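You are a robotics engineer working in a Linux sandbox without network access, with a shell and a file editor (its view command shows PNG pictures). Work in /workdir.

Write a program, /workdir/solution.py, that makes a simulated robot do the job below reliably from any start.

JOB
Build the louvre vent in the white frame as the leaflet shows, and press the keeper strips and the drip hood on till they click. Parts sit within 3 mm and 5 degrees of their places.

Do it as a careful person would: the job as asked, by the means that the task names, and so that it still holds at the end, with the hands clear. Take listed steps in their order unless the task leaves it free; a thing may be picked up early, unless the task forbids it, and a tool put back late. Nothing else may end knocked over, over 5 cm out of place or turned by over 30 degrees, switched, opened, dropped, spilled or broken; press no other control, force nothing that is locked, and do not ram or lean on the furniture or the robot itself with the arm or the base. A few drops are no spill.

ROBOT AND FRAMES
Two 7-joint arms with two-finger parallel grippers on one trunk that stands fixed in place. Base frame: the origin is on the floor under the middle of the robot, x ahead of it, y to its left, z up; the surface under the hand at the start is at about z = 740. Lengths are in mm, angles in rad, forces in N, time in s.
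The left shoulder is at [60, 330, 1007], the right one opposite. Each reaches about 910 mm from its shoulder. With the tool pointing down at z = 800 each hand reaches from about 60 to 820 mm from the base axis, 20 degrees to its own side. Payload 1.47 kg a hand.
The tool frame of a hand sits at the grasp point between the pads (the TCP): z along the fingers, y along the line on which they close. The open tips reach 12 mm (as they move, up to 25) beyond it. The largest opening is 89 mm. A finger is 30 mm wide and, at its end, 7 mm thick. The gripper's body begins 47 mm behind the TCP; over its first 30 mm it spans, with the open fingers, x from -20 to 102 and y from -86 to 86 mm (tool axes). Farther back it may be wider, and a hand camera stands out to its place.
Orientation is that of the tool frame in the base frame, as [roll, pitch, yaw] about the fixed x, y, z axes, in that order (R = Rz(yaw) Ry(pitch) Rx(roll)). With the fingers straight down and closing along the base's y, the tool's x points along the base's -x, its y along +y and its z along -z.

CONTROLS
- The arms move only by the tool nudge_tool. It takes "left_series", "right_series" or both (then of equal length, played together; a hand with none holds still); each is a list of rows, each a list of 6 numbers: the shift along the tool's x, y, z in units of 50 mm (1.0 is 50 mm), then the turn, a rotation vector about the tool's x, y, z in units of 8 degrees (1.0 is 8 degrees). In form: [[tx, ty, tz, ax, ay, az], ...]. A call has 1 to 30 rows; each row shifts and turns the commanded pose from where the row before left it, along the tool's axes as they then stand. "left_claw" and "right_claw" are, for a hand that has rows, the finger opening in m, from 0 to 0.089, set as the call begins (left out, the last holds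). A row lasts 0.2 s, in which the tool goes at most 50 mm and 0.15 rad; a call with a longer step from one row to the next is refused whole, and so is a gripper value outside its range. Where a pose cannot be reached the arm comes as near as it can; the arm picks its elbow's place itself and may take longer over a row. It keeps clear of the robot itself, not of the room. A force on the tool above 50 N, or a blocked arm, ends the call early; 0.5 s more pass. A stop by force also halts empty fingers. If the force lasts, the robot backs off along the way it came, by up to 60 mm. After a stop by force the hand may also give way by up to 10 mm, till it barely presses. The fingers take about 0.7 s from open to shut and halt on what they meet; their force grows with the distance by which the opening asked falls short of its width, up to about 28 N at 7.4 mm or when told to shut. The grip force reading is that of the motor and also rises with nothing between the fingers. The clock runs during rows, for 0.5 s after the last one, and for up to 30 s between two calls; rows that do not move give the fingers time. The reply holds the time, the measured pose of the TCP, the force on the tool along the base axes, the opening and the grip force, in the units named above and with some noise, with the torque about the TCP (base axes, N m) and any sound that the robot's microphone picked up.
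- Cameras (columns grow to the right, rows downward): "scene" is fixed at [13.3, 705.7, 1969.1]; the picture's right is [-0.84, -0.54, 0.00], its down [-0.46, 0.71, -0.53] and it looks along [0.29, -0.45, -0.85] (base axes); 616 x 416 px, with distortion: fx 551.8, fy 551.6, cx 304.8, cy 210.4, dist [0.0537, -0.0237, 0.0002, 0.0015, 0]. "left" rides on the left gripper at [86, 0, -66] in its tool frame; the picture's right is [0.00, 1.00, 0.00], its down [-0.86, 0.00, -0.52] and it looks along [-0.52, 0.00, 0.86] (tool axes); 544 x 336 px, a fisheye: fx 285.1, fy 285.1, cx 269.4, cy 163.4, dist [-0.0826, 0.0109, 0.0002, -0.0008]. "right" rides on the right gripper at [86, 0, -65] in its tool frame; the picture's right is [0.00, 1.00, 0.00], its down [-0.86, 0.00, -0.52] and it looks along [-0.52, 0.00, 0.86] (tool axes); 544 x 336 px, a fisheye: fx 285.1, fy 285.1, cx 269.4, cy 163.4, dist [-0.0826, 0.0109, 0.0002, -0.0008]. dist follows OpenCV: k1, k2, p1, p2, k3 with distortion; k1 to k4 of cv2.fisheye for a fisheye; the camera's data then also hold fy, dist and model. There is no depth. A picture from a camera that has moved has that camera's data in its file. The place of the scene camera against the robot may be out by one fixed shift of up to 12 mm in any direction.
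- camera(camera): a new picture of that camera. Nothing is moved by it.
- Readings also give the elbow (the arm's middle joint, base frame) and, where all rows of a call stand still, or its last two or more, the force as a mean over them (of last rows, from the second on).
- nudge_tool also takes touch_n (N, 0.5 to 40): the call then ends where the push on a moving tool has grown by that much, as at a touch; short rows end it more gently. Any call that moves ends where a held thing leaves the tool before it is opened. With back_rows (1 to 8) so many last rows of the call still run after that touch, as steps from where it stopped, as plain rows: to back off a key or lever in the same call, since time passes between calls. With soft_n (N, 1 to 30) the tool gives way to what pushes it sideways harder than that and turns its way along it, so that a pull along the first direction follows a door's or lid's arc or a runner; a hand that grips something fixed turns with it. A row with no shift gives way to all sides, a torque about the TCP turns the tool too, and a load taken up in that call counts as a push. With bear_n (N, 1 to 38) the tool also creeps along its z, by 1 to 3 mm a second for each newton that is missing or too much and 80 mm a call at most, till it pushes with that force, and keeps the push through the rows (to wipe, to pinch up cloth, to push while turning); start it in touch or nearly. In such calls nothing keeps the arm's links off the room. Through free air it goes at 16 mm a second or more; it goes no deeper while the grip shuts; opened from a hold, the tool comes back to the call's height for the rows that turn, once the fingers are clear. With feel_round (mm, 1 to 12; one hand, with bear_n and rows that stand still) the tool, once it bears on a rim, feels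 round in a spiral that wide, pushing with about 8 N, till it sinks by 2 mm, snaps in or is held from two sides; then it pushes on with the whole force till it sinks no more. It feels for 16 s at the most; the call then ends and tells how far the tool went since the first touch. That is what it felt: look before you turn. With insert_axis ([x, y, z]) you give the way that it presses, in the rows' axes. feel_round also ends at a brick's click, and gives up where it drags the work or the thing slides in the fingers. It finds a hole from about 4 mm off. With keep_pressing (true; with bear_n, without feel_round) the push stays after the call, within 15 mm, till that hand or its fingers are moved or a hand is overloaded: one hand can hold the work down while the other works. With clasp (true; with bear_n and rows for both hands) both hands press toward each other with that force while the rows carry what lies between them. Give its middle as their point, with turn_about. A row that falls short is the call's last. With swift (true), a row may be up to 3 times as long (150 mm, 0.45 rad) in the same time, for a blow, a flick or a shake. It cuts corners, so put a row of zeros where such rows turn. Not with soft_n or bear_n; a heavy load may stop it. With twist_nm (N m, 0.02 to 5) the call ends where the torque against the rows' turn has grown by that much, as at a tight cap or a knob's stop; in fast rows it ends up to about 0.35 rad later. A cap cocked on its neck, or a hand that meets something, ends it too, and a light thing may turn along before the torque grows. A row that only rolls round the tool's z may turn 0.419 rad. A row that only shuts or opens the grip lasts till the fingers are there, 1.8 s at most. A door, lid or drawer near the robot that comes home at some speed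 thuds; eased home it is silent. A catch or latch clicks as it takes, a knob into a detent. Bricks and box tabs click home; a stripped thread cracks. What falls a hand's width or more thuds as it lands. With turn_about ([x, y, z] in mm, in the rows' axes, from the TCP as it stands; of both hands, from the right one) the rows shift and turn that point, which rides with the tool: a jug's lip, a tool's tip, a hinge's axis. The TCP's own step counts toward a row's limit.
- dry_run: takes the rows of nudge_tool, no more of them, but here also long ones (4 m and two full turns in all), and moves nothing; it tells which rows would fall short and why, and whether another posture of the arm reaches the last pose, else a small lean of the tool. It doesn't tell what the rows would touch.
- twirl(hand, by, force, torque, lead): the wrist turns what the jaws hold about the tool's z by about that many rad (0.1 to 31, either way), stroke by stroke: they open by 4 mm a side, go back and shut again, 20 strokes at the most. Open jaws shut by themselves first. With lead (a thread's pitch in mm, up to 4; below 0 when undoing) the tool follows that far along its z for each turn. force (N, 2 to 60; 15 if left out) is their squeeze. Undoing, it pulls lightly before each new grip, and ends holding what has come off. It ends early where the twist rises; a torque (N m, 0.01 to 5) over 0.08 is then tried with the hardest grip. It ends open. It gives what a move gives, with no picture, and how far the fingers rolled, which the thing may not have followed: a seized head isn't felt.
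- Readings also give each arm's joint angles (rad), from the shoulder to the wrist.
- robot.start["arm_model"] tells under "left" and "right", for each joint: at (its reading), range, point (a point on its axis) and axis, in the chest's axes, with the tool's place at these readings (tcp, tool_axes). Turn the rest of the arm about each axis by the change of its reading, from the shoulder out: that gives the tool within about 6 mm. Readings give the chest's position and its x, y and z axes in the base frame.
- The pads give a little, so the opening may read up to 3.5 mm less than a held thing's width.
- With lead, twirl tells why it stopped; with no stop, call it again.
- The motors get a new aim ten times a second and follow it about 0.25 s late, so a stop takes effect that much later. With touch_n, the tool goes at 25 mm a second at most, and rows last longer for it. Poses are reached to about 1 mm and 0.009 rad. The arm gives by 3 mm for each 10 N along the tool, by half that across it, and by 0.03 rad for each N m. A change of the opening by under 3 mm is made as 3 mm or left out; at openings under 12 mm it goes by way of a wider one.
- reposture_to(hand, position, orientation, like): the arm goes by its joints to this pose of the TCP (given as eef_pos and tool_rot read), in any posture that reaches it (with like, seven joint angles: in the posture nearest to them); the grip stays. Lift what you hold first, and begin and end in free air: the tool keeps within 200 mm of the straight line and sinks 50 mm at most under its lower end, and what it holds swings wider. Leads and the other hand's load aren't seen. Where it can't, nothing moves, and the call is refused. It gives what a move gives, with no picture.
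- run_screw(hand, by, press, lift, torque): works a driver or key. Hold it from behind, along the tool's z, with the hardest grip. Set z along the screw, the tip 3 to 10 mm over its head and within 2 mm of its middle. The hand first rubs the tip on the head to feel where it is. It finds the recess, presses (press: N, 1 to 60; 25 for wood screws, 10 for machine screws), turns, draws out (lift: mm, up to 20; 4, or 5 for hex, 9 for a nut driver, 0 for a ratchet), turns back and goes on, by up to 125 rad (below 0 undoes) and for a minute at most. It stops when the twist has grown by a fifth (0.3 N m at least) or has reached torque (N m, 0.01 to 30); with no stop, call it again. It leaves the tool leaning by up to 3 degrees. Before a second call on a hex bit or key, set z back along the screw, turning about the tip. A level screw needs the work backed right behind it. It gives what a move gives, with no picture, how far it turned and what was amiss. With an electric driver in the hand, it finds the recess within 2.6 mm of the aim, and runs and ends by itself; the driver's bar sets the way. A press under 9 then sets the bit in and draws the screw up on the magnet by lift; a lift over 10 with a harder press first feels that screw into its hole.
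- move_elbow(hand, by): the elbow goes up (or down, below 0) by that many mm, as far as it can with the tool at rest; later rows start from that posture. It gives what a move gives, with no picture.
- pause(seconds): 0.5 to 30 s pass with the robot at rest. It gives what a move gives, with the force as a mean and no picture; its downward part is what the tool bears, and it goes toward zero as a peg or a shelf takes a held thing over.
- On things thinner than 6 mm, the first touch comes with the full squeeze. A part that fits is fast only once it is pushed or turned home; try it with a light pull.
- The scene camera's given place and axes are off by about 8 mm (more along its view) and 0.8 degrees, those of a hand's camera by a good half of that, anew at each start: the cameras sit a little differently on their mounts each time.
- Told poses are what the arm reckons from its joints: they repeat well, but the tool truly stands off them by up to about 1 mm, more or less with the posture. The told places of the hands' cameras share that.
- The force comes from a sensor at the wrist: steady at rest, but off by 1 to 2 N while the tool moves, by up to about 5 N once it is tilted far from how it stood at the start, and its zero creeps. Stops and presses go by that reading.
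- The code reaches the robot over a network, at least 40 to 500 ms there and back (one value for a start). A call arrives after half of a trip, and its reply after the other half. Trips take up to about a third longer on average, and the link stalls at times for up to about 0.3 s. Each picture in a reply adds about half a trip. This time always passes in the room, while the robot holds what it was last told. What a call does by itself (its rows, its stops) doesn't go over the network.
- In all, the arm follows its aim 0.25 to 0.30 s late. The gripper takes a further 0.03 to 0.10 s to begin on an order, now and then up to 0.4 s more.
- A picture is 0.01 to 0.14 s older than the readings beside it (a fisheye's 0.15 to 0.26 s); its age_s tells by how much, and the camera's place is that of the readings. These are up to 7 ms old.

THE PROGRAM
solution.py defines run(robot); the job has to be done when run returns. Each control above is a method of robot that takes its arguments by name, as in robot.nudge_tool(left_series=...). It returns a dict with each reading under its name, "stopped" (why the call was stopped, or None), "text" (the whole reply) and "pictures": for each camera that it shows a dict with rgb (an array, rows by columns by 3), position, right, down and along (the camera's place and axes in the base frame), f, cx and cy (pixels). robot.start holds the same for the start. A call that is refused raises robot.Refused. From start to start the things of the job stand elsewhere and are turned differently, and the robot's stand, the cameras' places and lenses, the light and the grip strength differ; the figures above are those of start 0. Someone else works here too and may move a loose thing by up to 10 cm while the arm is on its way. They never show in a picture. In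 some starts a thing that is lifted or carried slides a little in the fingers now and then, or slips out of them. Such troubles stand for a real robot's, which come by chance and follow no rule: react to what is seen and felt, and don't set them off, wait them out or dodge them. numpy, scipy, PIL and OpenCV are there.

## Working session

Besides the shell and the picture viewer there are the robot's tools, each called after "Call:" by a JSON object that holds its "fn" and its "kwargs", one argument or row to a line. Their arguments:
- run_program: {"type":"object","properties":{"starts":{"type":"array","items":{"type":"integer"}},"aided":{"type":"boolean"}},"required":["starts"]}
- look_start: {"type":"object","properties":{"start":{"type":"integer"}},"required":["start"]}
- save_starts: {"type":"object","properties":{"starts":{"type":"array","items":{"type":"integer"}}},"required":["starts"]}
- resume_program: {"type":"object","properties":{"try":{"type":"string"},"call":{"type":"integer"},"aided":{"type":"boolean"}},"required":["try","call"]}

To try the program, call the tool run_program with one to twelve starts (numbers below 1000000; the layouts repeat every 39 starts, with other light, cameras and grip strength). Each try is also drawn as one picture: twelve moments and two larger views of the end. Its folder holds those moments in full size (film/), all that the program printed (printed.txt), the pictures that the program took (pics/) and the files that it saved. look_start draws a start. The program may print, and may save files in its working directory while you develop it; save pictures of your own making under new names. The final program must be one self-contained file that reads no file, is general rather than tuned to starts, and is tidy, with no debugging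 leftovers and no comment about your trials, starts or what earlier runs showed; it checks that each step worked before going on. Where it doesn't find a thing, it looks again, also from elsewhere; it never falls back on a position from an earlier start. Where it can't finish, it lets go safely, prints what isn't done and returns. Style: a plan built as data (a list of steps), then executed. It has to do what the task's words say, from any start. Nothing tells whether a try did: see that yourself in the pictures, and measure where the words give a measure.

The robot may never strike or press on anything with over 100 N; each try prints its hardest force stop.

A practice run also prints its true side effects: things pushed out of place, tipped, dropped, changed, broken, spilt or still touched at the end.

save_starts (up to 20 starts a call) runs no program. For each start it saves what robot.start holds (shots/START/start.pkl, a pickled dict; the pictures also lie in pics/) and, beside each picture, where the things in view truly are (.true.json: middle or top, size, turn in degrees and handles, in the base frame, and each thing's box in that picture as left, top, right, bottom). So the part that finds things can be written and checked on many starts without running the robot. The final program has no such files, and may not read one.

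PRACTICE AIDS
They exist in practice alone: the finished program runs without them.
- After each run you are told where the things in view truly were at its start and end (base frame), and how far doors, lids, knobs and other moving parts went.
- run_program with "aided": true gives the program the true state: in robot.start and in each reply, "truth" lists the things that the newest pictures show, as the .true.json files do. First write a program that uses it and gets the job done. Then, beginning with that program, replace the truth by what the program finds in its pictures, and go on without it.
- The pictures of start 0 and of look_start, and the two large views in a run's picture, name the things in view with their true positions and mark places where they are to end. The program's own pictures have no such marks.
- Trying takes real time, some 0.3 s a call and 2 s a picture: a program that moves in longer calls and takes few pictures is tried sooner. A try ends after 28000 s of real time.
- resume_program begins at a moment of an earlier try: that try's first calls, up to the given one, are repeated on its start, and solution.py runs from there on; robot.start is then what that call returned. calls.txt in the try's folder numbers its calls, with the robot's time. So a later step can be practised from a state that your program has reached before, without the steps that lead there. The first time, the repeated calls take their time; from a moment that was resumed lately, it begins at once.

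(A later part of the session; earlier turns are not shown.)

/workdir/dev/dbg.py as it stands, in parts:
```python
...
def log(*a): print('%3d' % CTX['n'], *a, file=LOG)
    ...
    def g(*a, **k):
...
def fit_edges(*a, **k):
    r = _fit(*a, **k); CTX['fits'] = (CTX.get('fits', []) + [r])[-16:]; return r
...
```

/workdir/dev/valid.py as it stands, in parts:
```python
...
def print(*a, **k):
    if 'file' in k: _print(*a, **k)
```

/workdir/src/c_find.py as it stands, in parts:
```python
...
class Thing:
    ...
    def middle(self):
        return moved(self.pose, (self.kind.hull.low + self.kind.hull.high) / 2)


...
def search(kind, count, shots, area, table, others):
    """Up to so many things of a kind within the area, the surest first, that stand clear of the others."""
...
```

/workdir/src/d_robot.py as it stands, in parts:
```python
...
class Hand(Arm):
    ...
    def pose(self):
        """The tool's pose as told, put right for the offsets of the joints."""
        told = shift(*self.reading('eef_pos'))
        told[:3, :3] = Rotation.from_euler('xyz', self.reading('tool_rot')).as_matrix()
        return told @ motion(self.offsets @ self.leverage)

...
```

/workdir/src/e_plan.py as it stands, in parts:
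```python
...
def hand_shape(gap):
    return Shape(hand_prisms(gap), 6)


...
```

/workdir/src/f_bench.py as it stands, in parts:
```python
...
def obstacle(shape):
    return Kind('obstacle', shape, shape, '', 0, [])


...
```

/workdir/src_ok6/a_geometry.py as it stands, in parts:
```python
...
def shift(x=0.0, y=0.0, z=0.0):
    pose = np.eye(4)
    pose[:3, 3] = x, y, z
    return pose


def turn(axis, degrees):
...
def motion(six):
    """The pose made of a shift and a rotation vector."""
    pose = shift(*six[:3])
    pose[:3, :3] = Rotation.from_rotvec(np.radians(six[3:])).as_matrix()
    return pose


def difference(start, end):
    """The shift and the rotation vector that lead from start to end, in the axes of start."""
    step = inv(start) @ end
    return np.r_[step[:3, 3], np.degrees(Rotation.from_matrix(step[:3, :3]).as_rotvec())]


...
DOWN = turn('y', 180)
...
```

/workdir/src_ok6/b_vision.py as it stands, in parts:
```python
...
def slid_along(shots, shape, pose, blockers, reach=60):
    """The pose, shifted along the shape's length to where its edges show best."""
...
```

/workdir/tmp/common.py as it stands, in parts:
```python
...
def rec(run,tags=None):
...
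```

View /workdir/tmp/a.png

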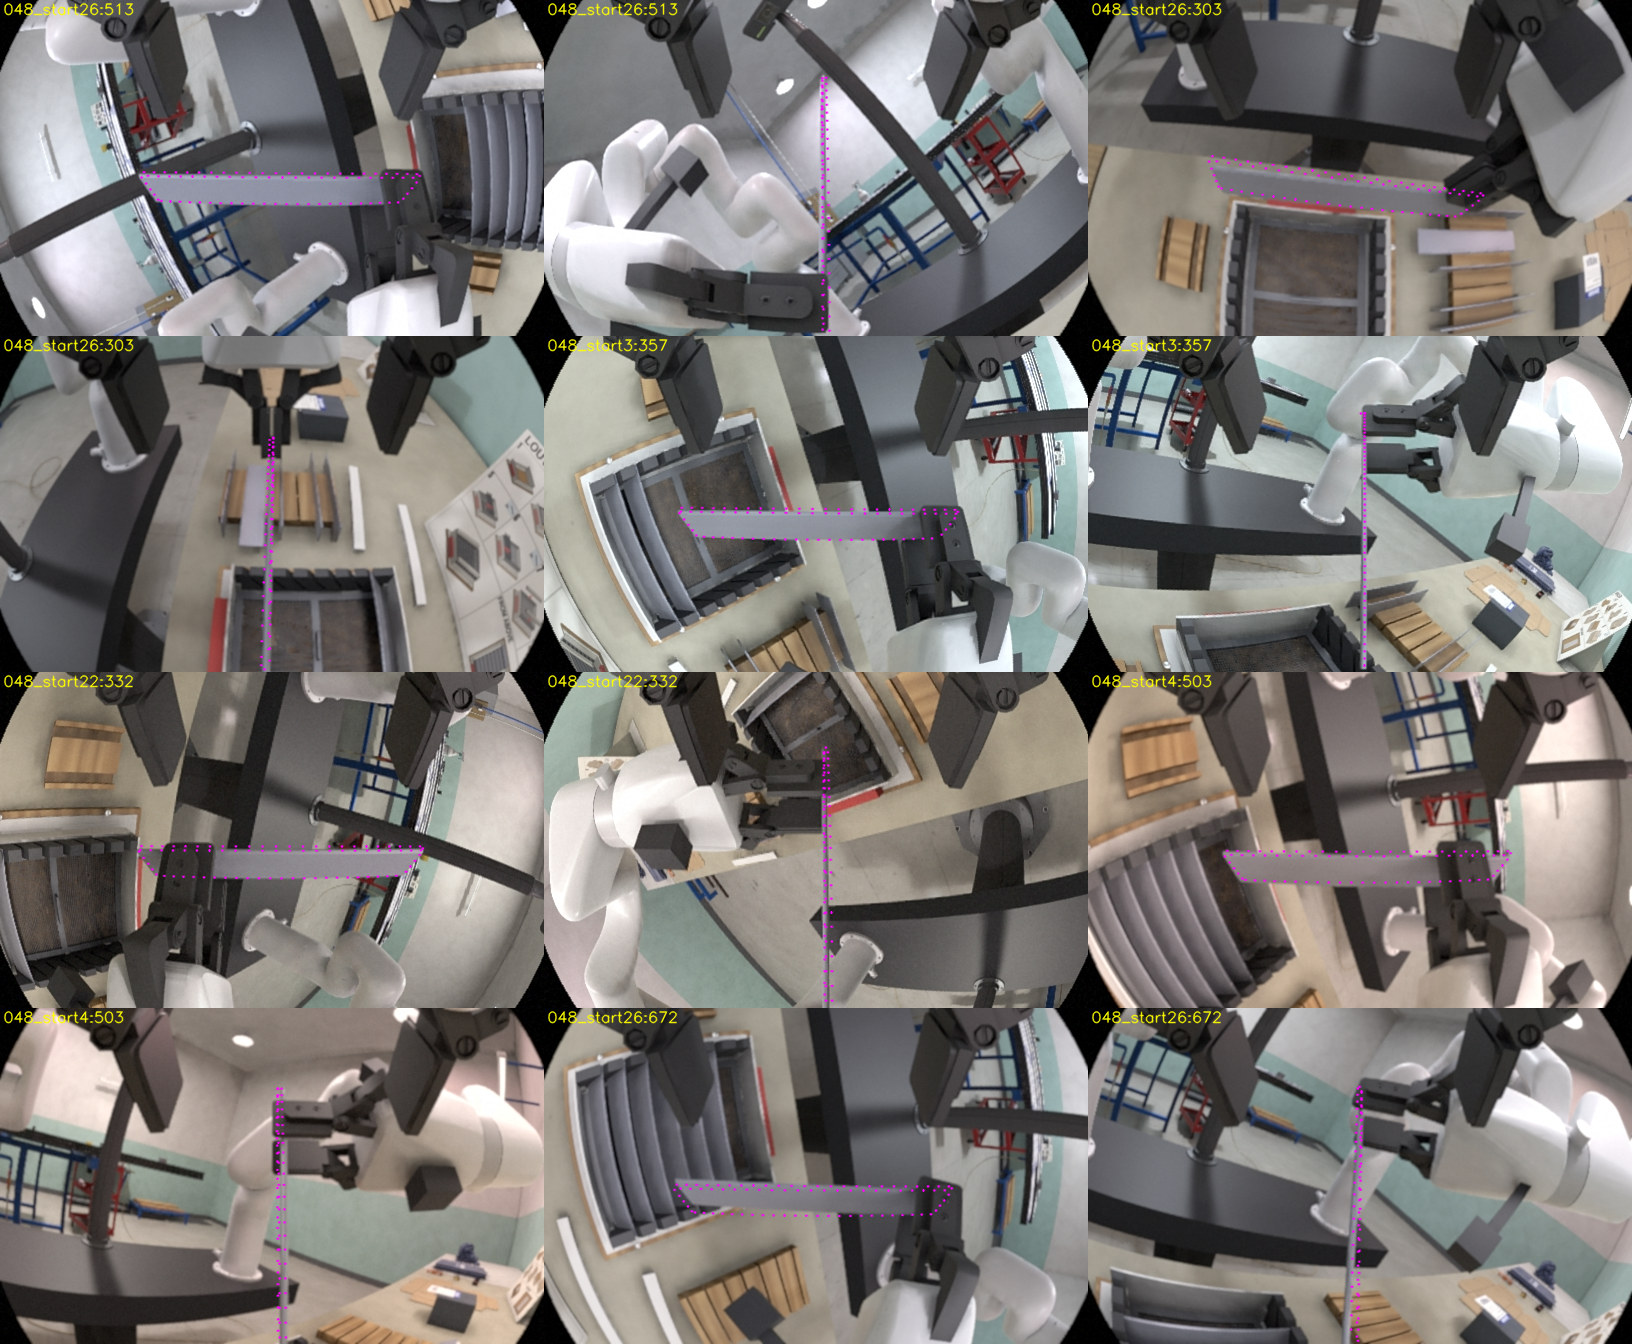

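```bash
cd /workdir; export OMP_NUM_THREADS=1 OPENBLAS_NUM_THREADS=1; cat > tmp/sl.py <<'E'
os_env=__import__('os').environ; os_env['PARTS']='[a-g]_'
exec(open('tmp/dr.py').read())
import re
for r in sorted(glob.glob(f'runs/{sys.argv[1]}_*')):
    S=rec(r[5:],['sight_load'])
    L=open(r+'/log.txt').read().split('\n')
    for i,l in enumerate(L):
        if ' sight_load [' not in l: continue
        n=int(l.split()[0]); true=np.array(eval(re.search(r'true (\[.*?\])',l)[1])); shots=[s for s in S if n-9<=s.n<=n]; exp=shots[0].focus
        pl=[x for x in L[:i] if 'HANDOVER' in x][-1]; g=[float(v) for v in re.search(r'grasp\((\S+) (\S+) (\S+)\|lean (\S+) (\S+)\|',pl).groups()]
        zc={'slat':19,'comb':23.45,'keeper strip':6.2,'drip hood':7.35}[exp.kind.name]
        roll=math.degrees(math.atan2(g[1],g[2]-zc)); giver=exp.pose@shift(*g[:3])@turn('x',-roll)@DOWN
        load=inv(giver)@exp.pose; blockers=[Thing(obstacle(hand_shape(20)),giver)] if 0 else []
        gap={'slat':38 if abs(roll)>45 else 3,'comb':47,'keeper strip':19 if abs(roll)>135 else 12,'drip hood':10}[exp.kind.name]
        blockers=[Thing(obstacle(hand_shape(gap)),giver)]
        out=[((exp.middle()-true)@exp.pose[:3,:3]).round(1)]
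        for widths,spread,sl in (((4,2,1,0.7),(1,0.5,1,2,1,0.3),0),((4,2,1,0.7),(1,0.5,1,2,1,0.3),1),((4,2,1,0.7),(1,0.1,1,0.3,1,0.05),1)):
            def fitted(start):
                fit=fit_edges(shots,exp.kind.bare,lambda v,s:inv(s.camera)@giver@motion(v)@inv(giver)@start,spread,widths,blockers)
                return fit.support,giver@motion(fit.values)@inv(giver)@start
            sup,P=max([fitted(giver@shift(z=slid)@turn('y',a)@load) for slid in (0,4,8) for a in (0,2,-2,4,-4,7,-7)],key=lambda t:t[0])
            if sl: sup,P=fitted(slid_along(shots,exp.kind.bare,P,blockers,8))
            t=Thing(exp.kind,P); out.append('%s r%.0f %.2f'%(((t.middle()-true)@P[:3,:3]).round(1),difference(exp.pose,P)[3],sup))
        print(r[5:],n,exp.kind.name[:4],*out,flush=True)
E
python3 tmp/sl.py 048
```

```text
048_start21 160 comb [-0.5  0.4 -0.1] [0.3 0.9 0.8] r1 0.82 [0.3 0.8 0.9] r1 0.81 [0.4 0.9 0.5] r1 0.81
048_start21 445 slat [ 0.4 -1.3  0.2] [-0.1 -0.8  0.5] r-1 0.78 [-0.3 -0.9  0.5] r-1 0.77 [-0.2 -0.7  0.7] r-1 0.76
048_start21 546 slat [-0.3 -0.6 -0.2] [ 0.  -0.1  0.6] r-1 0.80 [ 0.1 -0.1  0.4] r-2 0.80 [-0.1 -0.1  0.3] r-1 0.79
048_start22 227 comb [-0.5 -0.5 -0.4] [ 0.4  0.3 -0.3] r-1 0.82 [ 0.4  0.3 -0.3] r-1 0.82 [ 0.6  0.2 -0.3] r-1 0.81
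048_start22 332 slat [-1.1 -1.4 -0.5] [-0.6 -0.6 -1.1] r-3 0.72 [-0.7 -0.9 -1.9] r-3 0.80 [-0.9 -0.5  0.2] r-1 0.58
048_start22 532 slat [-0.  -0.6  0.7] [-0.  -0.2  2.9] r0 0.76 [-0.1 -0.1  3.3] r1 0.75 [ 1.4 -1.5  0.6] r1 0.63
048_start26 194 comb [-0.5  0.1  0.5] [-0.3  0.3  0.8] r-1 0.81 [-0.3  0.2  0.9] r-1 0.81 [-0.3  0.4  0.5] r-1 0.80
048_start26 303 slat [-0.9  0.6  3.7] [ 1.1 -1.4 -1.3] r-5 0.67 [ 1.3 -1.5 -1.1] r-5 0.66 [ 0.   0.2 -1.5] r0 0.72
048_start26 513 slat [ 1.   1.4 -0.4] [ 0.4 -0.2 -0.1] r2 0.81 [-0.2 -0.2 -0.3] r2 0.81 [ 0.4 -0.3  0.1] r1 0.78
048_start26 672 slat [-0.1 -1.7 -0.2] [ 0.5 -0.   0.7] r4 0.78 [0.4 0.  0.6] r4 0.77 [ 1.3 -1.   0.3] r1 0.65
048_start26 790 keep [-0.4 -0.5  0.7] [ 0.1  0.2 -0.3] r4 0.87 [-0.1  0.2 -0.3] r4 0.87 [ 0.   0.1 -0.1] r2 0.89
048_start26 880 drip [0.4 0.2 0.6] [ 0.1 -0.1  0.8] r-0 0.82 [ 0.1 -0.1  0.8] r-1 0.82 [0.1 0.  0.6] r-0 0.81
048_start3 224 comb [ 0.4 -0.3  0.5] [ 0.  -0.2  0.7] r1 0.85 [-0.  -0.2  0.7] r1 0.85 [-0.1 -0.6  0.5] r0 0.85
048_start3 357 slat [-0.2 -0.6  0.2] [-0.2  0.4  2.5] r1 0.74 [-0.3  0.5  3. ] r1 0.75 [ 1.6 -1.4 -0.3] r1 0.71
048_start3 528 slat [-0.3  0.7 -0.2] [-0.6 -0.1 -1. ] r-3 0.81 [-0.8 -0.2 -1.3] r-3 0.84 [-0.1 -0.1  0.4] r-1 0.70
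048_start3 601 keep [0.3 0.7 0. ] [-0.7  0.5  0.3] r3 0.92 [-0.6  0.5  0. ] r4 0.92 [-0.7  0.3  0.2] r1 0.86
048_start4 226 comb [ 0.1 -1.3  0.5] [-0.7 -1.   0.4] r-0 0.78 [-0.7 -1.   0.4] r-0 0.78 [-0.8 -1.2  0.4] r-0 0.80
048_start4 503 slat [0.6 2.8 0. ] [ 0.2  0.4 -0.4] r-2 0.73 [-0.6  0.4 -0.7] r-2 0.80 [-0.3  0.3 -0.4] r-1 0.76
048_start9 161 comb [ 0.1 -0.4  0.6] [-0.4 -0.4  0.6] r0 0.83 [-0.4 -0.3  0.6] r0 0.83 [-0.4 -0.4  0.7] r0 0.82
```

```bash
cd /workdir; export OMP_NUM_THREADS=1 OPENBLAS_NUM_THREADS=1; for r in runs/04[578]_*; do grep -E "^ *[0-9]+ search (screen|comb|keeper|drip|slat)" $r/log.txt | head -5 | python3 -c "
import sys,re
n={'screen':1,'comb':2,'keeper':2,'drip':1,'slat':7}; o=[]
for l in sys.stdin:
    k=l.split()[2]; m=[float(x) for x in re.findall(r'([0-9.]+)\(',l)]; o.append('%s %.2f/%s'%(k[:4],min(m[:n[k]]),m[n[k]] if len(m)>n[k] else '-'))
print('$r'[5:],*o)"; done
```

```text
045_start119 scre 0.67/0.18 comb 0.38/0.19 keep 0.43/0.15 drip 0.66/0.36 slat 0.44/0.3
045_start122 scre 0.71/0.2 comb 0.57/0.2 keep 0.79/0.2 drip 0.75/0.34 slat 0.65/0.46
045_start124 scre 0.70/0.2 comb 0.56/0.23 keep 0.77/- drip 0.69/0.14 slat 0.64/0.35
045_start127 scre 0.76/0.18 comb 0.54/0.24 keep 0.79/- drip 0.85/0.48 slat 0.66/0.27
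045_start129 scre 0.74/0.16 comb 0.51/0.17 keep 0.89/- drip 0.73/0.46 slat 0.73/0.24
045_start132 scre 0.78/0.16 comb 0.58/0.19 keep 0.87/- drip 0.55/0.28 slat 0.64/0.26
045_start134 scre 0.57/- comb 0.38/0.22 keep 0.42/- drip 0.25/0.17 slat 0.46/0.31
045_start135 scre 0.76/0.24 comb 0.58/0.23 keep 0.86/0.25 drip 0.77/0.51 slat 0.71/0.38
045_start136 scre 0.69/0.19 comb 0.54/0.29 keep 0.80/- drip 0.75/0.49 slat 0.67/0.33
045_start149 scre 0.76/0.19 comb 0.56/0.19 keep 0.78/- drip 0.66/0.31 slat 0.72/0.42
045_start151 scre 0.79/0.3 comb 0.60/0.2 keep 0.80/- drip 0.70/0.44 slat 0.70/0.38
045_start155 scre 0.72/0.23 comb 0.55/0.21 keep 0.85/- drip 0.71/0.32 slat 0.67/0.51
047_start158 scre 0.78/0.21 comb 0.54/0.16 keep 0.74/0.18 drip 0.76/0.41 slat 0.66/0.35
047_start163 scre 0.56/0.18 comb 0.42/0.19 keep 0.58/- drip 0.37/0.19 slat 0.64/0.35
047_start166 scre 0.78/0.19 comb 0.55/0.24 keep 0.81/- drip 0.83/0.53 slat 0.66/0.33
047_start167 scre 0.73/0.17 comb 0.53/0.19 keep 0.65/- drip 0.83/0.43 slat 0.63/0.28
047_start169 scre 0.72/0.18 comb 0.52/0.17 keep 0.80/0.15 drip 0.58/0.28 slat 0.65/0.36
047_start170 scre 0.77/0.2 comb 0.53/0.15 keep 0.87/0.23 drip 0.77/0.47 slat 0.64/0.28
047_start171 scre 0.81/0.21 comb 0.51/0.22 keep 0.80/- drip 0.52/0.25 slat 0.63/0.36
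047_start174 scre 0.76/0.21 comb 0.53/0.23 keep 0.86/0.14 drip 0.79/0.5 slat 0.69/0.32
047_start175 scre 0.78/0.22 comb 0.57/0.28 keep 0.82/- drip 0.80/0.49 slat 0.70/0.32
047_start188 scre 0.82/0.23 comb 0.59/0.22 keep 0.78/- drip 0.68/0.32 slat 0.69/0.45
047_start190 scre 0.78/0.26 comb 0.53/0.19 keep 0.76/- drip 0.64/0.42 slat 0.75/0.35
047_start194 scre 0.73/0.24 comb 0.52/0.16 keep 0.84/- drip 0.71/0.32 slat 0.69/0.49
048_start21 scre 0.80/0.23 comb 0.56/0.15 keep 0.79/0.2 drip 0.85/0.52 slat 0.70/0.36
048_start22 scre 0.77/0.21 comb 0.56/0.22 keep 0.85/- drip 0.68/0.3 slat 0.61/0.34
048_start26 scre 0.79/0.19 comb 0.51/0.17 keep 0.77/0.13 drip 0.72/0.44 slat 0.69/0.3
048_start3 scre 0.78/0.21 comb 0.63/0.24 keep 0.89/0.21 drip 0.71/0.4 slat 0.47/0.36
048_start4 scre 0.66/0.17 comb 0.54/0.16 keep 0.90/- drip 0.74/0.34 slat 0.68/0.48
048_start9 scre 0.75/0.18 comb 0.57/0.2 keep 0.86/- drip 0.75/0.49 slat 0.70/0.3
```

```bash
cd /workdir && wc -l src/*.py && cat mk.sh && cat tmp/ed.py && cat src/a_geometry.py src/b_vision.py
```

```text
  218 src/a_geometry.py
  219 src/b_vision.py
  158 src/c_find.py
  153 src/c_find2.py
  217 src/d_robot.py
  127 src/e_plan.py
  202 src/f_bench.py
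  490 src/g_job.py
 1784 total
#!/bin/bash
cd /workdir; cat src/*.py > solution.py; for f in "$@"; do cat dev/$f.py >> solution.py; done; python3 -m py_compile solution.py && wc -l solution.py
def sub(f,a,b):
    f='/workdir/'+f; s=open(f).read(); assert s.count(a)==1,(f,s.count(a),a); open(f,'w').write(s.replace(a,b))
def between(f,a,b,new):
    f='/workdir/'+f; s=open(f).read(); i=s.index(a); j=s.index(b,i+1) if b else len(s); open(f,'w').write(s[:i]+new+s[j:])

A,B,C,D,E,F,G=[f'src/{n}.py' for n in 'a_geometry b_vision c_find d_robot e_plan f_bench g_job'.split()]
"""Builds the louvre vent: screen, two combs, seven slats, two keeper strips, drip hood.

Lengths are in mm, forces in N and angles in degrees, except for the joints (rad).
A pose is a 4 x 4 matrix. A thing's own axes have x along its length and z up from its foot.
"""
import contextlib
import copy
import functools
import itertools
import math
import re
from dataclasses import dataclass, replace

import cv2
import numpy as np
from numpy.linalg import inv, norm
from scipy.spatial.distance import cdist
from scipy.spatial.transform import Rotation

TABLE_HEIGHT = 740.0


# ---------------------------------------------------------------- poses

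def shift(x=0.0, y=0.0, z=0.0):
    pose = np.eye(4)
    pose[:3, 3] = x, y, z
    return pose


def turn(axis, degrees):
    i, j = {'x': (1, 2), 'y': (2, 0), 'z': (0, 1)}[axis]
    pose = np.eye(4)
    pose[i, i] = pose[j, j] = math.cos(math.radians(degrees))
    pose[j, i] = math.sin(math.radians(degrees))
    pose[i, j] = -pose[j, i]
    return pose


def turn_about(axis, degrees, point):
    return shift(*point) @ turn(axis, degrees) @ inv(shift(*point))


def motion(six):
    """The pose made of a shift and a rotation vector."""
    pose = shift(*six[:3])
    pose[:3, :3] = Rotation.from_rotvec(np.radians(six[3:])).as_matrix()
    return pose


def difference(start, end):
    """The shift and the rotation vector that lead from start to end, in the axes of start."""
    step = inv(start) @ end
    return np.r_[step[:3, 3], np.degrees(Rotation.from_matrix(step[:3, :3]).as_rotvec())]


def between(start, end, stride, degrees):
    """Poses from start to end, both included, so many mm and degrees apart at the most."""
    way = difference(start, end)
    count = max(1, math.ceil(norm(way[:3]) / stride), math.ceil(norm(way[3:]) / degrees))
    return [start @ motion(way * k / count) for k in range(count + 1)]


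def moved(pose, points):
    return points @ pose[:3, :3].T + pose[:3, 3]


def heading(pose):
    return math.degrees(math.atan2(pose[1, 0], pose[0, 0]))


def unit(vectors):
    return vectors / (norm(vectors, axis=-1, keepdims=True) + 1e-12)


DOWN = turn('y', 180)


# ---------------------------------------------------------------- shapes

def prism(outline, axis, low, high):
    """Corners of a convex outline, given in the two other axes, drawn out along an axis."""
    return np.array([np.insert(np.array(outline, float), axis, end, axis=1) for end in (low, high)])


def box(x0, x1, y0, y1, z0, z1):
    return prism([(x0, y0), (x1, y0), (x1, y1), (x0, y1)], 2, z0, z1)


def cut(outline, normal, point):
    """What is left of a convex outline behind the line through the point."""
    kept = []
    for a, b in zip(outline, np.roll(outline, -1, 0)):
        over_a, over_b = (a - point) @ normal, (b - point) @ normal
        if over_a <= 0:
            kept.append(a)
        if over_a * over_b < 0:
            kept.append(a + (b - a) * over_a / (over_a - over_b))
    return np.array(kept)


class Shape:
    """A union of convex prisms, with points along its edges."""

    def __init__(self, prisms, spacing=5.0, edges_above=-math.inf):
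        self.prisms = prisms
        faces = max(len(corners[0]) for corners in prisms) + 2
        planes, points, tangents = [], [], []
        for near, far in prisms:
            axis = unit(far[0] - near[0])
            normals = unit(np.vstack([np.cross(np.roll(near, -1, 0) - near, axis), axis, axis]))
            anchors = np.vstack([near, near[0], far[0]])
            normals *= np.sign(((anchors - (near + far).mean(0) / 2) * normals).sum(1))[:, None]
            planes.append(np.resize(np.c_[normals, (normals * anchors).sum(1)], (faces, 4)))
            starts = np.vstack([near, far, near])
            ends = np.vstack([np.roll(near, -1, 0), np.roll(far, -1, 0), far])
            for start, end in zip(starts, ends):
                length = norm(end - start)
                count = max(1, int(length / spacing)) if length > 2.5 else 0
                for k in range(count):
                    points.append(start + (end - start) * (k + 0.5) / count)
                    tangents.append((end - start) / length)
        self.normals, self.offsets = np.array(planes)[..., :3], np.array(planes)[..., 3]
        points, tangents = np.array(points), np.array(tangents)
        across = unit(np.cross(tangents, [0.3, 0.5, 0.81]))
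        angles = np.linspace(0.01, 6.12, 36)[:, None, None]
        circle = points + 0.1 * (across * np.cos(angles) + np.cross(tangents, across) * np.sin(angles))
        filled = (self.distance(circle) <= 0).mean(0)
        real = (filled < 0.97) & (abs(filled - 0.5) > 0.04) & (points[:, 2] > edges_above)
        first = np.unique(points[real].round(1), axis=0, return_index=True)[1]
        self.points, self.tangents = points[real][first], tangents[real][first]
        self.spacing = spacing
        self.low, self.high = points.min(0), points.max(0)

    def _heights(self, points):
        flat = points @ self.normals.reshape(-1, 3).T
        return flat.reshape(points.shape[:-1] + self.offsets.shape) - self.offsets

    def distance(self, points):
        """A lower bound of each point's distance from the shape; below zero inside it."""
        return self._heights(points).max(-1).min(-1)

    def hides(self, points, eye):
        """Which of the points the shape hides from the eye."""
        start, end = self._heights(points) + 0.03, self._heights(eye) + 0.03
        crossing = start / np.where(start == end, 1e-9, start - end)
        enters = np.where(start > end, crossing, 0).max(-1)
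        leaves = np.where(start <= end, crossing * np.where(start == end, -1, 1), 1).min(-1)
        return (np.maximum(enters, 0) < np.minimum(leaves, 1)).any(-1)


SLOT_LEAN, SLOT_PITCH, FIRST_SLOT, SLOT_COUNT = 35.0, 27.0, -91.7, 7
FLOOR, COMB_HEIGHT, COMB_SEAT, END_WALL, SIDE_WALL = 13.0, 46.9, 88.5, 59.0, 39.0
SLAT_RACK_HEIGHT = 17.5


def frame_shape():
    parts = [box(-135, 135, -122.8, 122.8, 0, 9.5), box(-130.8, -110, -59.7, 59.7, FLOOR, 34.7)]
    for s in (1, -1):
        parts += [box(s * 95.2, s * 127, -114.9, 114.9, 9.5, FLOOR),
                  box(-95.2, 95.2, s * 69.1, s * 114.9, 9.5, FLOOR),
                  box(s * 107.1, s * 110.1, -98, 98, FLOOR, END_WALL),
                  box(-107.1, 107.1, s * 95.1, s * 98, FLOOR, SIDE_WALL)]
    return Shape(parts, 7)


def screen_shape():
    parts = [box(-5, 5, -68, 68, 0, 5), box(-1.5, 1.5, -20, 20, 5, 17), box(-96, 96, -68, 68, 0, 3)]
    for s in (1, -1):
        parts += [box(s * 96, s * 106, -78, 78, 0, 5), box(-96, 96, s * 68, s * 78, 0, 5)]
    return Shape(parts)


def comb_shape():
    lean = math.radians(SLOT_LEAN - 1)
    across, up = np.array([math.cos(lean), math.sin(lean)]), np.array([-math.sin(lean), math.cos(lean)])
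    parts = [box(-106.5, 106.5, -6, 6, 0, 10.5)]
    for k in range(SLOT_COUNT + 1):
        tooth = np.array([(-106.5, 10.5), (106.5, 10.5), (106.5, COMB_HEIGHT), (-106.5, COMB_HEIGHT)])
        for slot, side, depth, flare in ((k - 1, -1, 5, 0.5), (k, 1, 6, 0.35)):
            if 0 <= slot < SLOT_COUNT:
                lip = np.array([FIRST_SLOT + slot * SLOT_PITCH, COMB_HEIGHT]) - side * 1.95 * across
                tooth = cut(tooth, side * across, lip)
                tooth = cut(tooth, side * across * math.cos(flare) + up * math.sin(flare), lip - depth * up)
        parts.append(prism(tooth, 1, -6, 6))
    return Shape(parts)


def keeper_shape():
    return Shape([box(-106, 106, -9.5, 9.5, 3.3, 12.4), *[box(-106, 106, s * 6.7, s * 9.5, 0, 3.3) for s in (1, -1)]], 4)


def hood_shape():
    return Shape([box(-74, 74, -12.5, -2.5, 11, 14.7), box(-74, 74, -12.5, -9.5, 0, 11),
                  box(-74, 74, -5.6, -2.5, 0, 11),
                  prism([(-2.5, 14.7), (12.3, 2.6), (10.9, 1), (-3.9, 13.2)], 0, -74, 74)], 4)


def tip_reach(gap):
    """How far the finger tips stand out beyond the TCP at this opening."""
    return math.sqrt(55 ** 2 - (gap / 2 - 9.035) ** 2) - 30.04


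def open_fingers_shape():
    return Shape([box(-14.4, 15, s * 44.4, s * outer, back, front)
                  for s in (1, -1) for outer, back, front in ((52.5, -6, 10.3), (53.45, -27, -6))], 2)


def hand_prisms(gap):
    """The hand in its tool frame: fingers and links first, then body, plug and camera."""
    tip, half, wide = tip_reach(gap), gap / 2, 50 + 0.4 * gap
    parts = []
    for s in (1, -1):
        link = [(s * half, tip - 43), (s * (half + 21), tip - 43), (s * wide, -42), (s * wide, -52), (s * half, -52)]
        parts += [box(-15, 15, s * half, s * (half + 6.5), tip - 7, tip),
                  box(-15, 15, s * half, s * (half + 12), tip - 43, tip - 7), prism(link, 0, -20, 20)]
    return parts + [box(-22, 35, -55, 55, -150, -47), box(-52, -22, -35, 35, -125, -80),
                    box(35, 102, -25, 25, -110, -50)]


# ---------------------------------------------------------------- pictures

CAMERA_TILT = 31.06
CAMERA_MOUNT = shift(86.5, 0, -66.4) @ turn('y', -CAMERA_TILT) @ turn('z', 90)


class Shot:
    """A picture of a hand's camera. Its pose follows the hand's mount as that is refined."""

    def __init__(self, hand, picture):
        self.hand, self.tool, self.leverage = hand, hand.pose, hand.leverage
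        self.rgb = picture['rgb'].astype(np.float32)
        self.focal = np.array([picture['f'], picture['fy']])
        self.centre = np.array([picture['cx'], picture['cy']])
        self.lens = np.r_[picture['dist'][3::-1], 1]
        rows, columns = np.indices(self.rgb.shape[:2])
        covered = (np.hypot(columns - self.centre[0], rows - self.centre[1]) > 266).astype(np.uint8)
        for corners in hand_prisms(hand.gap)[:7]:
            outline = self.pixels(moved(inv(hand.mount), corners.reshape(-1, 3)))
            cv2.fillConvexPoly(covered, cv2.convexHull(outline.astype(np.int32)), 1)
        covered[[0, -1]] = covered[:, [0, -1]] = 1
        margin = 7 if hand.calibrated else 35
        covered[4:-4, 4:-4] = cv2.dilate(covered[4:-4, 4:-4], np.ones((margin, margin), np.uint8))
        self.clear = 1 - cv2.dilate(covered, np.ones((3, 3), np.uint8))

    @property
    def camera(self):
        return self.tool @ self.hand.mount

    def pixels(self, points):
        """Where points that are given in the camera's axes appear."""
        radius = np.hypot(points[..., 0], points[..., 1]) + 1e-9
        angle = np.minimum(np.arctan2(radius, points[..., 2]), 1.5)
        scale = angle * np.polyval(self.lens, angle * angle) / radius
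        return self.centre + self.focal * points[..., :2] * scale[..., None]

    def project(self, points):
        return self.pixels(moved(inv(self.camera), points))

    def shows(self, pixels):
        column = np.clip(pixels[..., 0].round().astype(int), 0, self.clear.shape[1] - 1)
        row = np.clip(pixels[..., 1].round().astype(int), 0, self.clear.shape[0] - 1)
        return self.clear[row, column] > 0


def sample(image, pixels, smooth=cv2.INTER_LINEAR):
    pixels = pixels.astype(np.float32)
    return cv2.remap(image, pixels[..., 0], pixels[..., 1], smooth)


@functools.lru_cache(64)
def table_colour(shot, height):
    """The commonest colour over the middle of the table."""
    grid = np.stack(np.meshgrid(np.arange(380, 900, 14.0), np.arange(-300, 700, 14.0), [height]), -1)[:, :, 0]
    pixels = shot.project(grid)
    colours = sample(shot.rgb, pixels)[shot.shows(pixels)] + 4
    if len(colours) < 20:
        return np.median(shot.rgb.reshape(-1, 3), 0)
    colours = colours[::1 + len(colours) // 600]
    tone = np.c_[np.log(colours).mean(1) / 0.1, np.log(colours[:, 0] / colours[:, 2]) / 0.04]
    alike = norm(tone[:, None] - tone, axis=2) < 1
    return np.median(colours[alike[alike.sum(1).argmax()]], 0)


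# ---------------------------------------------------------------- fitting a shape to edges

def visible_edges(shot, shape, view, blockers):
    """Indices, pixels and image normals of the edge points in sight; view is the shape's pose in the camera."""
    pixels = shot.pixels(moved(view, shape.points))
    along = shot.pixels(moved(view, shape.points + shape.tangents)) - pixels
    index = np.flatnonzero(shot.shows(pixels) & (norm(along, axis=1) > 0.15))
    index = index[~shape.hides(shape.points[index], inv(view)[:3, 3])]
    for thing in blockers:
        to_thing = inv(thing.pose) @ shot.camera
        index = index[~thing.kind.hull.hides(moved(to_thing @ view, shape.points[index]), to_thing[:3, 3])]
    return index, pixels[index], unit(along[index, ::-1] * [-1, 1])


def nearest_edges(shot, pixels, normals, width):
    """For each pixel: how far along its normal the likeliest edge lies, and that edge's contrast."""
    steps = np.arange(-int(2.5 * width) - 3, int(2.5 * width) + 3.1, 0.5)
    line = pixels[:, None] + normals[:, None] * steps[:, None]
    sideways = normals[:, None, ::-1] * [-1, 1]
    profile = sum(sample(shot.rgb, line + k * sideways, cv2.INTER_CUBIC) for k in (-1.5, -0.5, 0.5, 1.5)) / 4
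    light = np.maximum(profile, 0) ** 2.2
    slope = norm(light[:, 4:] - light[:, :-4] + light[:, 3:-1] - light[:, 1:-3], axis=2)
    slope /= 11.4 * np.maximum(profile.mean((1, 2)), 20)[:, None] ** 1.2
    before, here, after, steps = slope[:, :-2], slope[:, 1:-1], slope[:, 2:], steps[3:-3]
    merit = (here >= before) * (here > after) * np.sqrt(here) * np.exp(-0.5 * (steps / width) ** 2)
    best = np.arange(len(pixels)), merit.argmax(1)
    bend = np.minimum(before[best] - 2 * here[best] + after[best], -1e-6)
    offsets = steps[best[1]] + 0.5 * np.clip(0.5 * (before[best] - after[best]) / bend, -1, 1)
    return offsets, here[best] * (merit[best] > 0) * (abs(offsets) < 2.5 * width)


def unambiguous(pixels, normals, offsets, reach):
    """Rules out matches that could as well belong to a neighbouring edge of the shape."""
    across = normals @ pixels.T - (normals * pixels).sum(1)[:, None]
    tangents = normals[:, ::-1] * [-1, 1]
    beside = abs(tangents @ pixels.T - (tangents * pixels).sum(1)[:, None]) < reach[:, None]
    rivals = beside & (abs(normals @ normals.T) > 0.9) & (abs(across) > 0.25)
    return ~(rivals & ((abs(across - offsets[:, None]) < abs(offsets)[:, None]) | (abs(across) < 1.5))).any(1)


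@dataclass
class Fit:
    values: np.ndarray
    doubt: np.ndarray
    support: float
    count: int


def fit_edges(shots, shape, view, spread, widths, blockers=()):
    """Finds the values for which view(values, shot), the shape's pose in the camera, fits the pictures' edges.

    spread tells how far from zero each value is expected, widths how far (px) each round searches.
    """
    spread = np.array(spread, float)
    values, probes = np.zeros(len(spread)), np.eye(len(spread)) * 0.01
    for width in widths:
        slopes, misses, weights, found, count = [np.zeros((0, len(spread)))], [[]], [[]], 0, 0
        for shot in shots:
            pose = view(values, shot)
            index, pixels, normals = visible_edges(shot, shape, pose, blockers)
            if len(index) == 0:
                continue
            points = shape.points[index]
            offsets, contrast = nearest_edges(shot, pixels, normals, width)
            found += ((abs(offsets) < 1) * np.minimum(contrast / 6, 1)).sum()
            count += len(index)
            reach = 0.6 * shape.spacing * shot.focal[0] / norm(moved(pose, points), axis=1)
            used = (contrast > 2) & unambiguous(pixels, normals, offsets, reach)
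            shifts = np.array([shot.pixels(moved(view(values + probe, shot), points)) - pixels for probe in probes])
            slopes.append((shifts * normals).sum(2).T[used] / 0.01)
            misses.append(offsets[used])
            weights.append(np.minimum(contrast[used] / 10, 1) ** 2)
        slopes, misses, weights = np.vstack(slopes), np.concatenate(misses), np.concatenate(weights)
        step = np.zeros(len(spread))
        for scale in np.array([3, 2, 1.5, 1, 1, 1]) * max(0.3, width / 3):
            weighted = slopes.T * weights / (1 + ((misses - slopes @ step) / scale) ** 2)
            stiffness = weighted @ slopes + np.diag(0.25 / spread ** 2)
            step = np.linalg.solve(stiffness, weighted @ misses - 0.25 * values / spread ** 2)
        values = values + step
    return Fit(values, 0.5 * np.sqrt(np.diag(inv(stiffness))), found / max(count, 1), count)


def slide(values):
    return shift(*values[:3]) @ turn('z', values[3])


def fit_on_plane(shots, shape, pose, blockers, widths=(3, 1.5, 1, 0.7), spread=(20, 20, 0.01, 8)):
    """Refines the place and heading of a shape; gives the pose, at the height it had, and the fit."""
    fit = fit_edges(shots, shape, lambda values, shot: inv(shot.camera) @ pose @ slide(values),
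                    spread, widths, blockers)
    return pose @ slide(fit.values * [1, 1, 0, 1]), fit


def slid_along(shots, shape, pose, blockers, reach=60):
    """The pose, shifted along the shape's length to where its edges show best."""
    offsets = np.arange(-reach, reach + 0.5)
    score = -0.002 * abs(offsets)
    for shot in shots:
        view = inv(shot.camera) @ pose
        index, _, normals = visible_edges(shot, shape, view, blockers)
        if len(index):
            pixels = shot.pixels(moved(view, shape.points[index] + np.outer(offsets, [1, 0, 0])[:, None]))
            before, after = sample(shot.rgb, pixels - normals), sample(shot.rgb, pixels + normals)
            contrast = np.minimum(norm(after - before, axis=2) / (norm(after + before, axis=2) + 60), 0.1)
            crosswise = abs(shape.tangents[index, 0]) < 0.9
            score += np.where(shot.shows(pixels), contrast, contrast[reach]) @ np.where(crosswise, 30, 5)
    return pose @ shift(offsets[score.argmax()])


def mount_by_fingers(shots):
    """The pose of a camera in its tool frame, from the outline of the open fingers in the mean of its pictures."""
    mean, shape = copy.copy(shots[0]), open_fingers_shape()
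    mean.rgb, mean.clear = np.mean([shot.rgb for shot in shots], 0), np.pad(np.ones_like(mean.clear)[1:-1, 1:-1], 1)
    starts = [CAMERA_MOUNT @ shift(*offset) for offset in (np.indices((5, 5, 7)).reshape(3, -1).T - [2, 2, 3]) * [4, 4, 6]]
    fits = [fit_edges([mean], shape, lambda values, _: inv(motion(values) @ start),
                      (5, 5, 5, 0.4, 0.4, 0.4), (8, 5, 3, 2, 1, 0.7)) for start in starts]
    best = np.argmax([fit.support for fit in fits])
    return motion(fits[best].values) @ starts[best]


def calibrate(hands, shots, shape, pose, least_support):
    """Refines the frame's pose together with the cameras' mounts and the joints' zeros; gives None if it fits badly.

    The fingers tell where each camera stands from its TCP, and the frame how it is turned about that.
    The edges of thin walls are easily taken for each other, so it first tries many places, with the joints as told.
    """
    def own(values, hand):
        """A hand's share of the values: the turn of its camera and the offsets of its joints."""
        share = values[4:].reshape(len(hands), -1)[hands.index(hand)]
        return motion(np.r_[0, 0, 0, share[:3]]), np.pad(share[3:], (0, 10 - len(share)))

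    def refined(start, pictures, joints, widths):
        def view(values, shot):
            twist, offsets = own(values, shot.hand)
            return inv(shot.tool @ motion(offsets @ shot.leverage) @ twist @ shot.hand.mount) @ start @ slide(values)

        fit = fit_edges(pictures, shape, view, [10, 10, 0.5, 2] + ([1] * 3 + [0.05] * joints) * len(hands), widths)
        return start @ slide(fit.values), fit

    for hand in hands:
        hand.mount = mount_by_fingers([shot for shot in shots if shot.hand is hand])
    for asides in (itertools.product((0, 8, -8, 16, -16), (0, 8, -8)), ((0, 0), (0, 4), (0, -4), (4, 0), (-4, 0))):
        trials = [refined(pose @ shift(*aside), shots[1::2], 0, (7, 5, 3, 2, 1)) for aside in asides]
        pose = max(trials, key=lambda trial: trial[1].support)[0]
    pose, fit = refined(pose, shots, 7, (6, 4, 3, 2, 1.5, 1, 0.7, 0.7))
    if fit.support < least_support:
        return None
    for hand in hands:
        twist, hand.offsets = own(fit.values, hand)
        hand.mount, hand.calibrated = twist @ hand.mount, True
    for shot in shots:
        shot.tool = shot.tool @ motion(shot.hand.offsets @ shot.leverage)
    return pose
```

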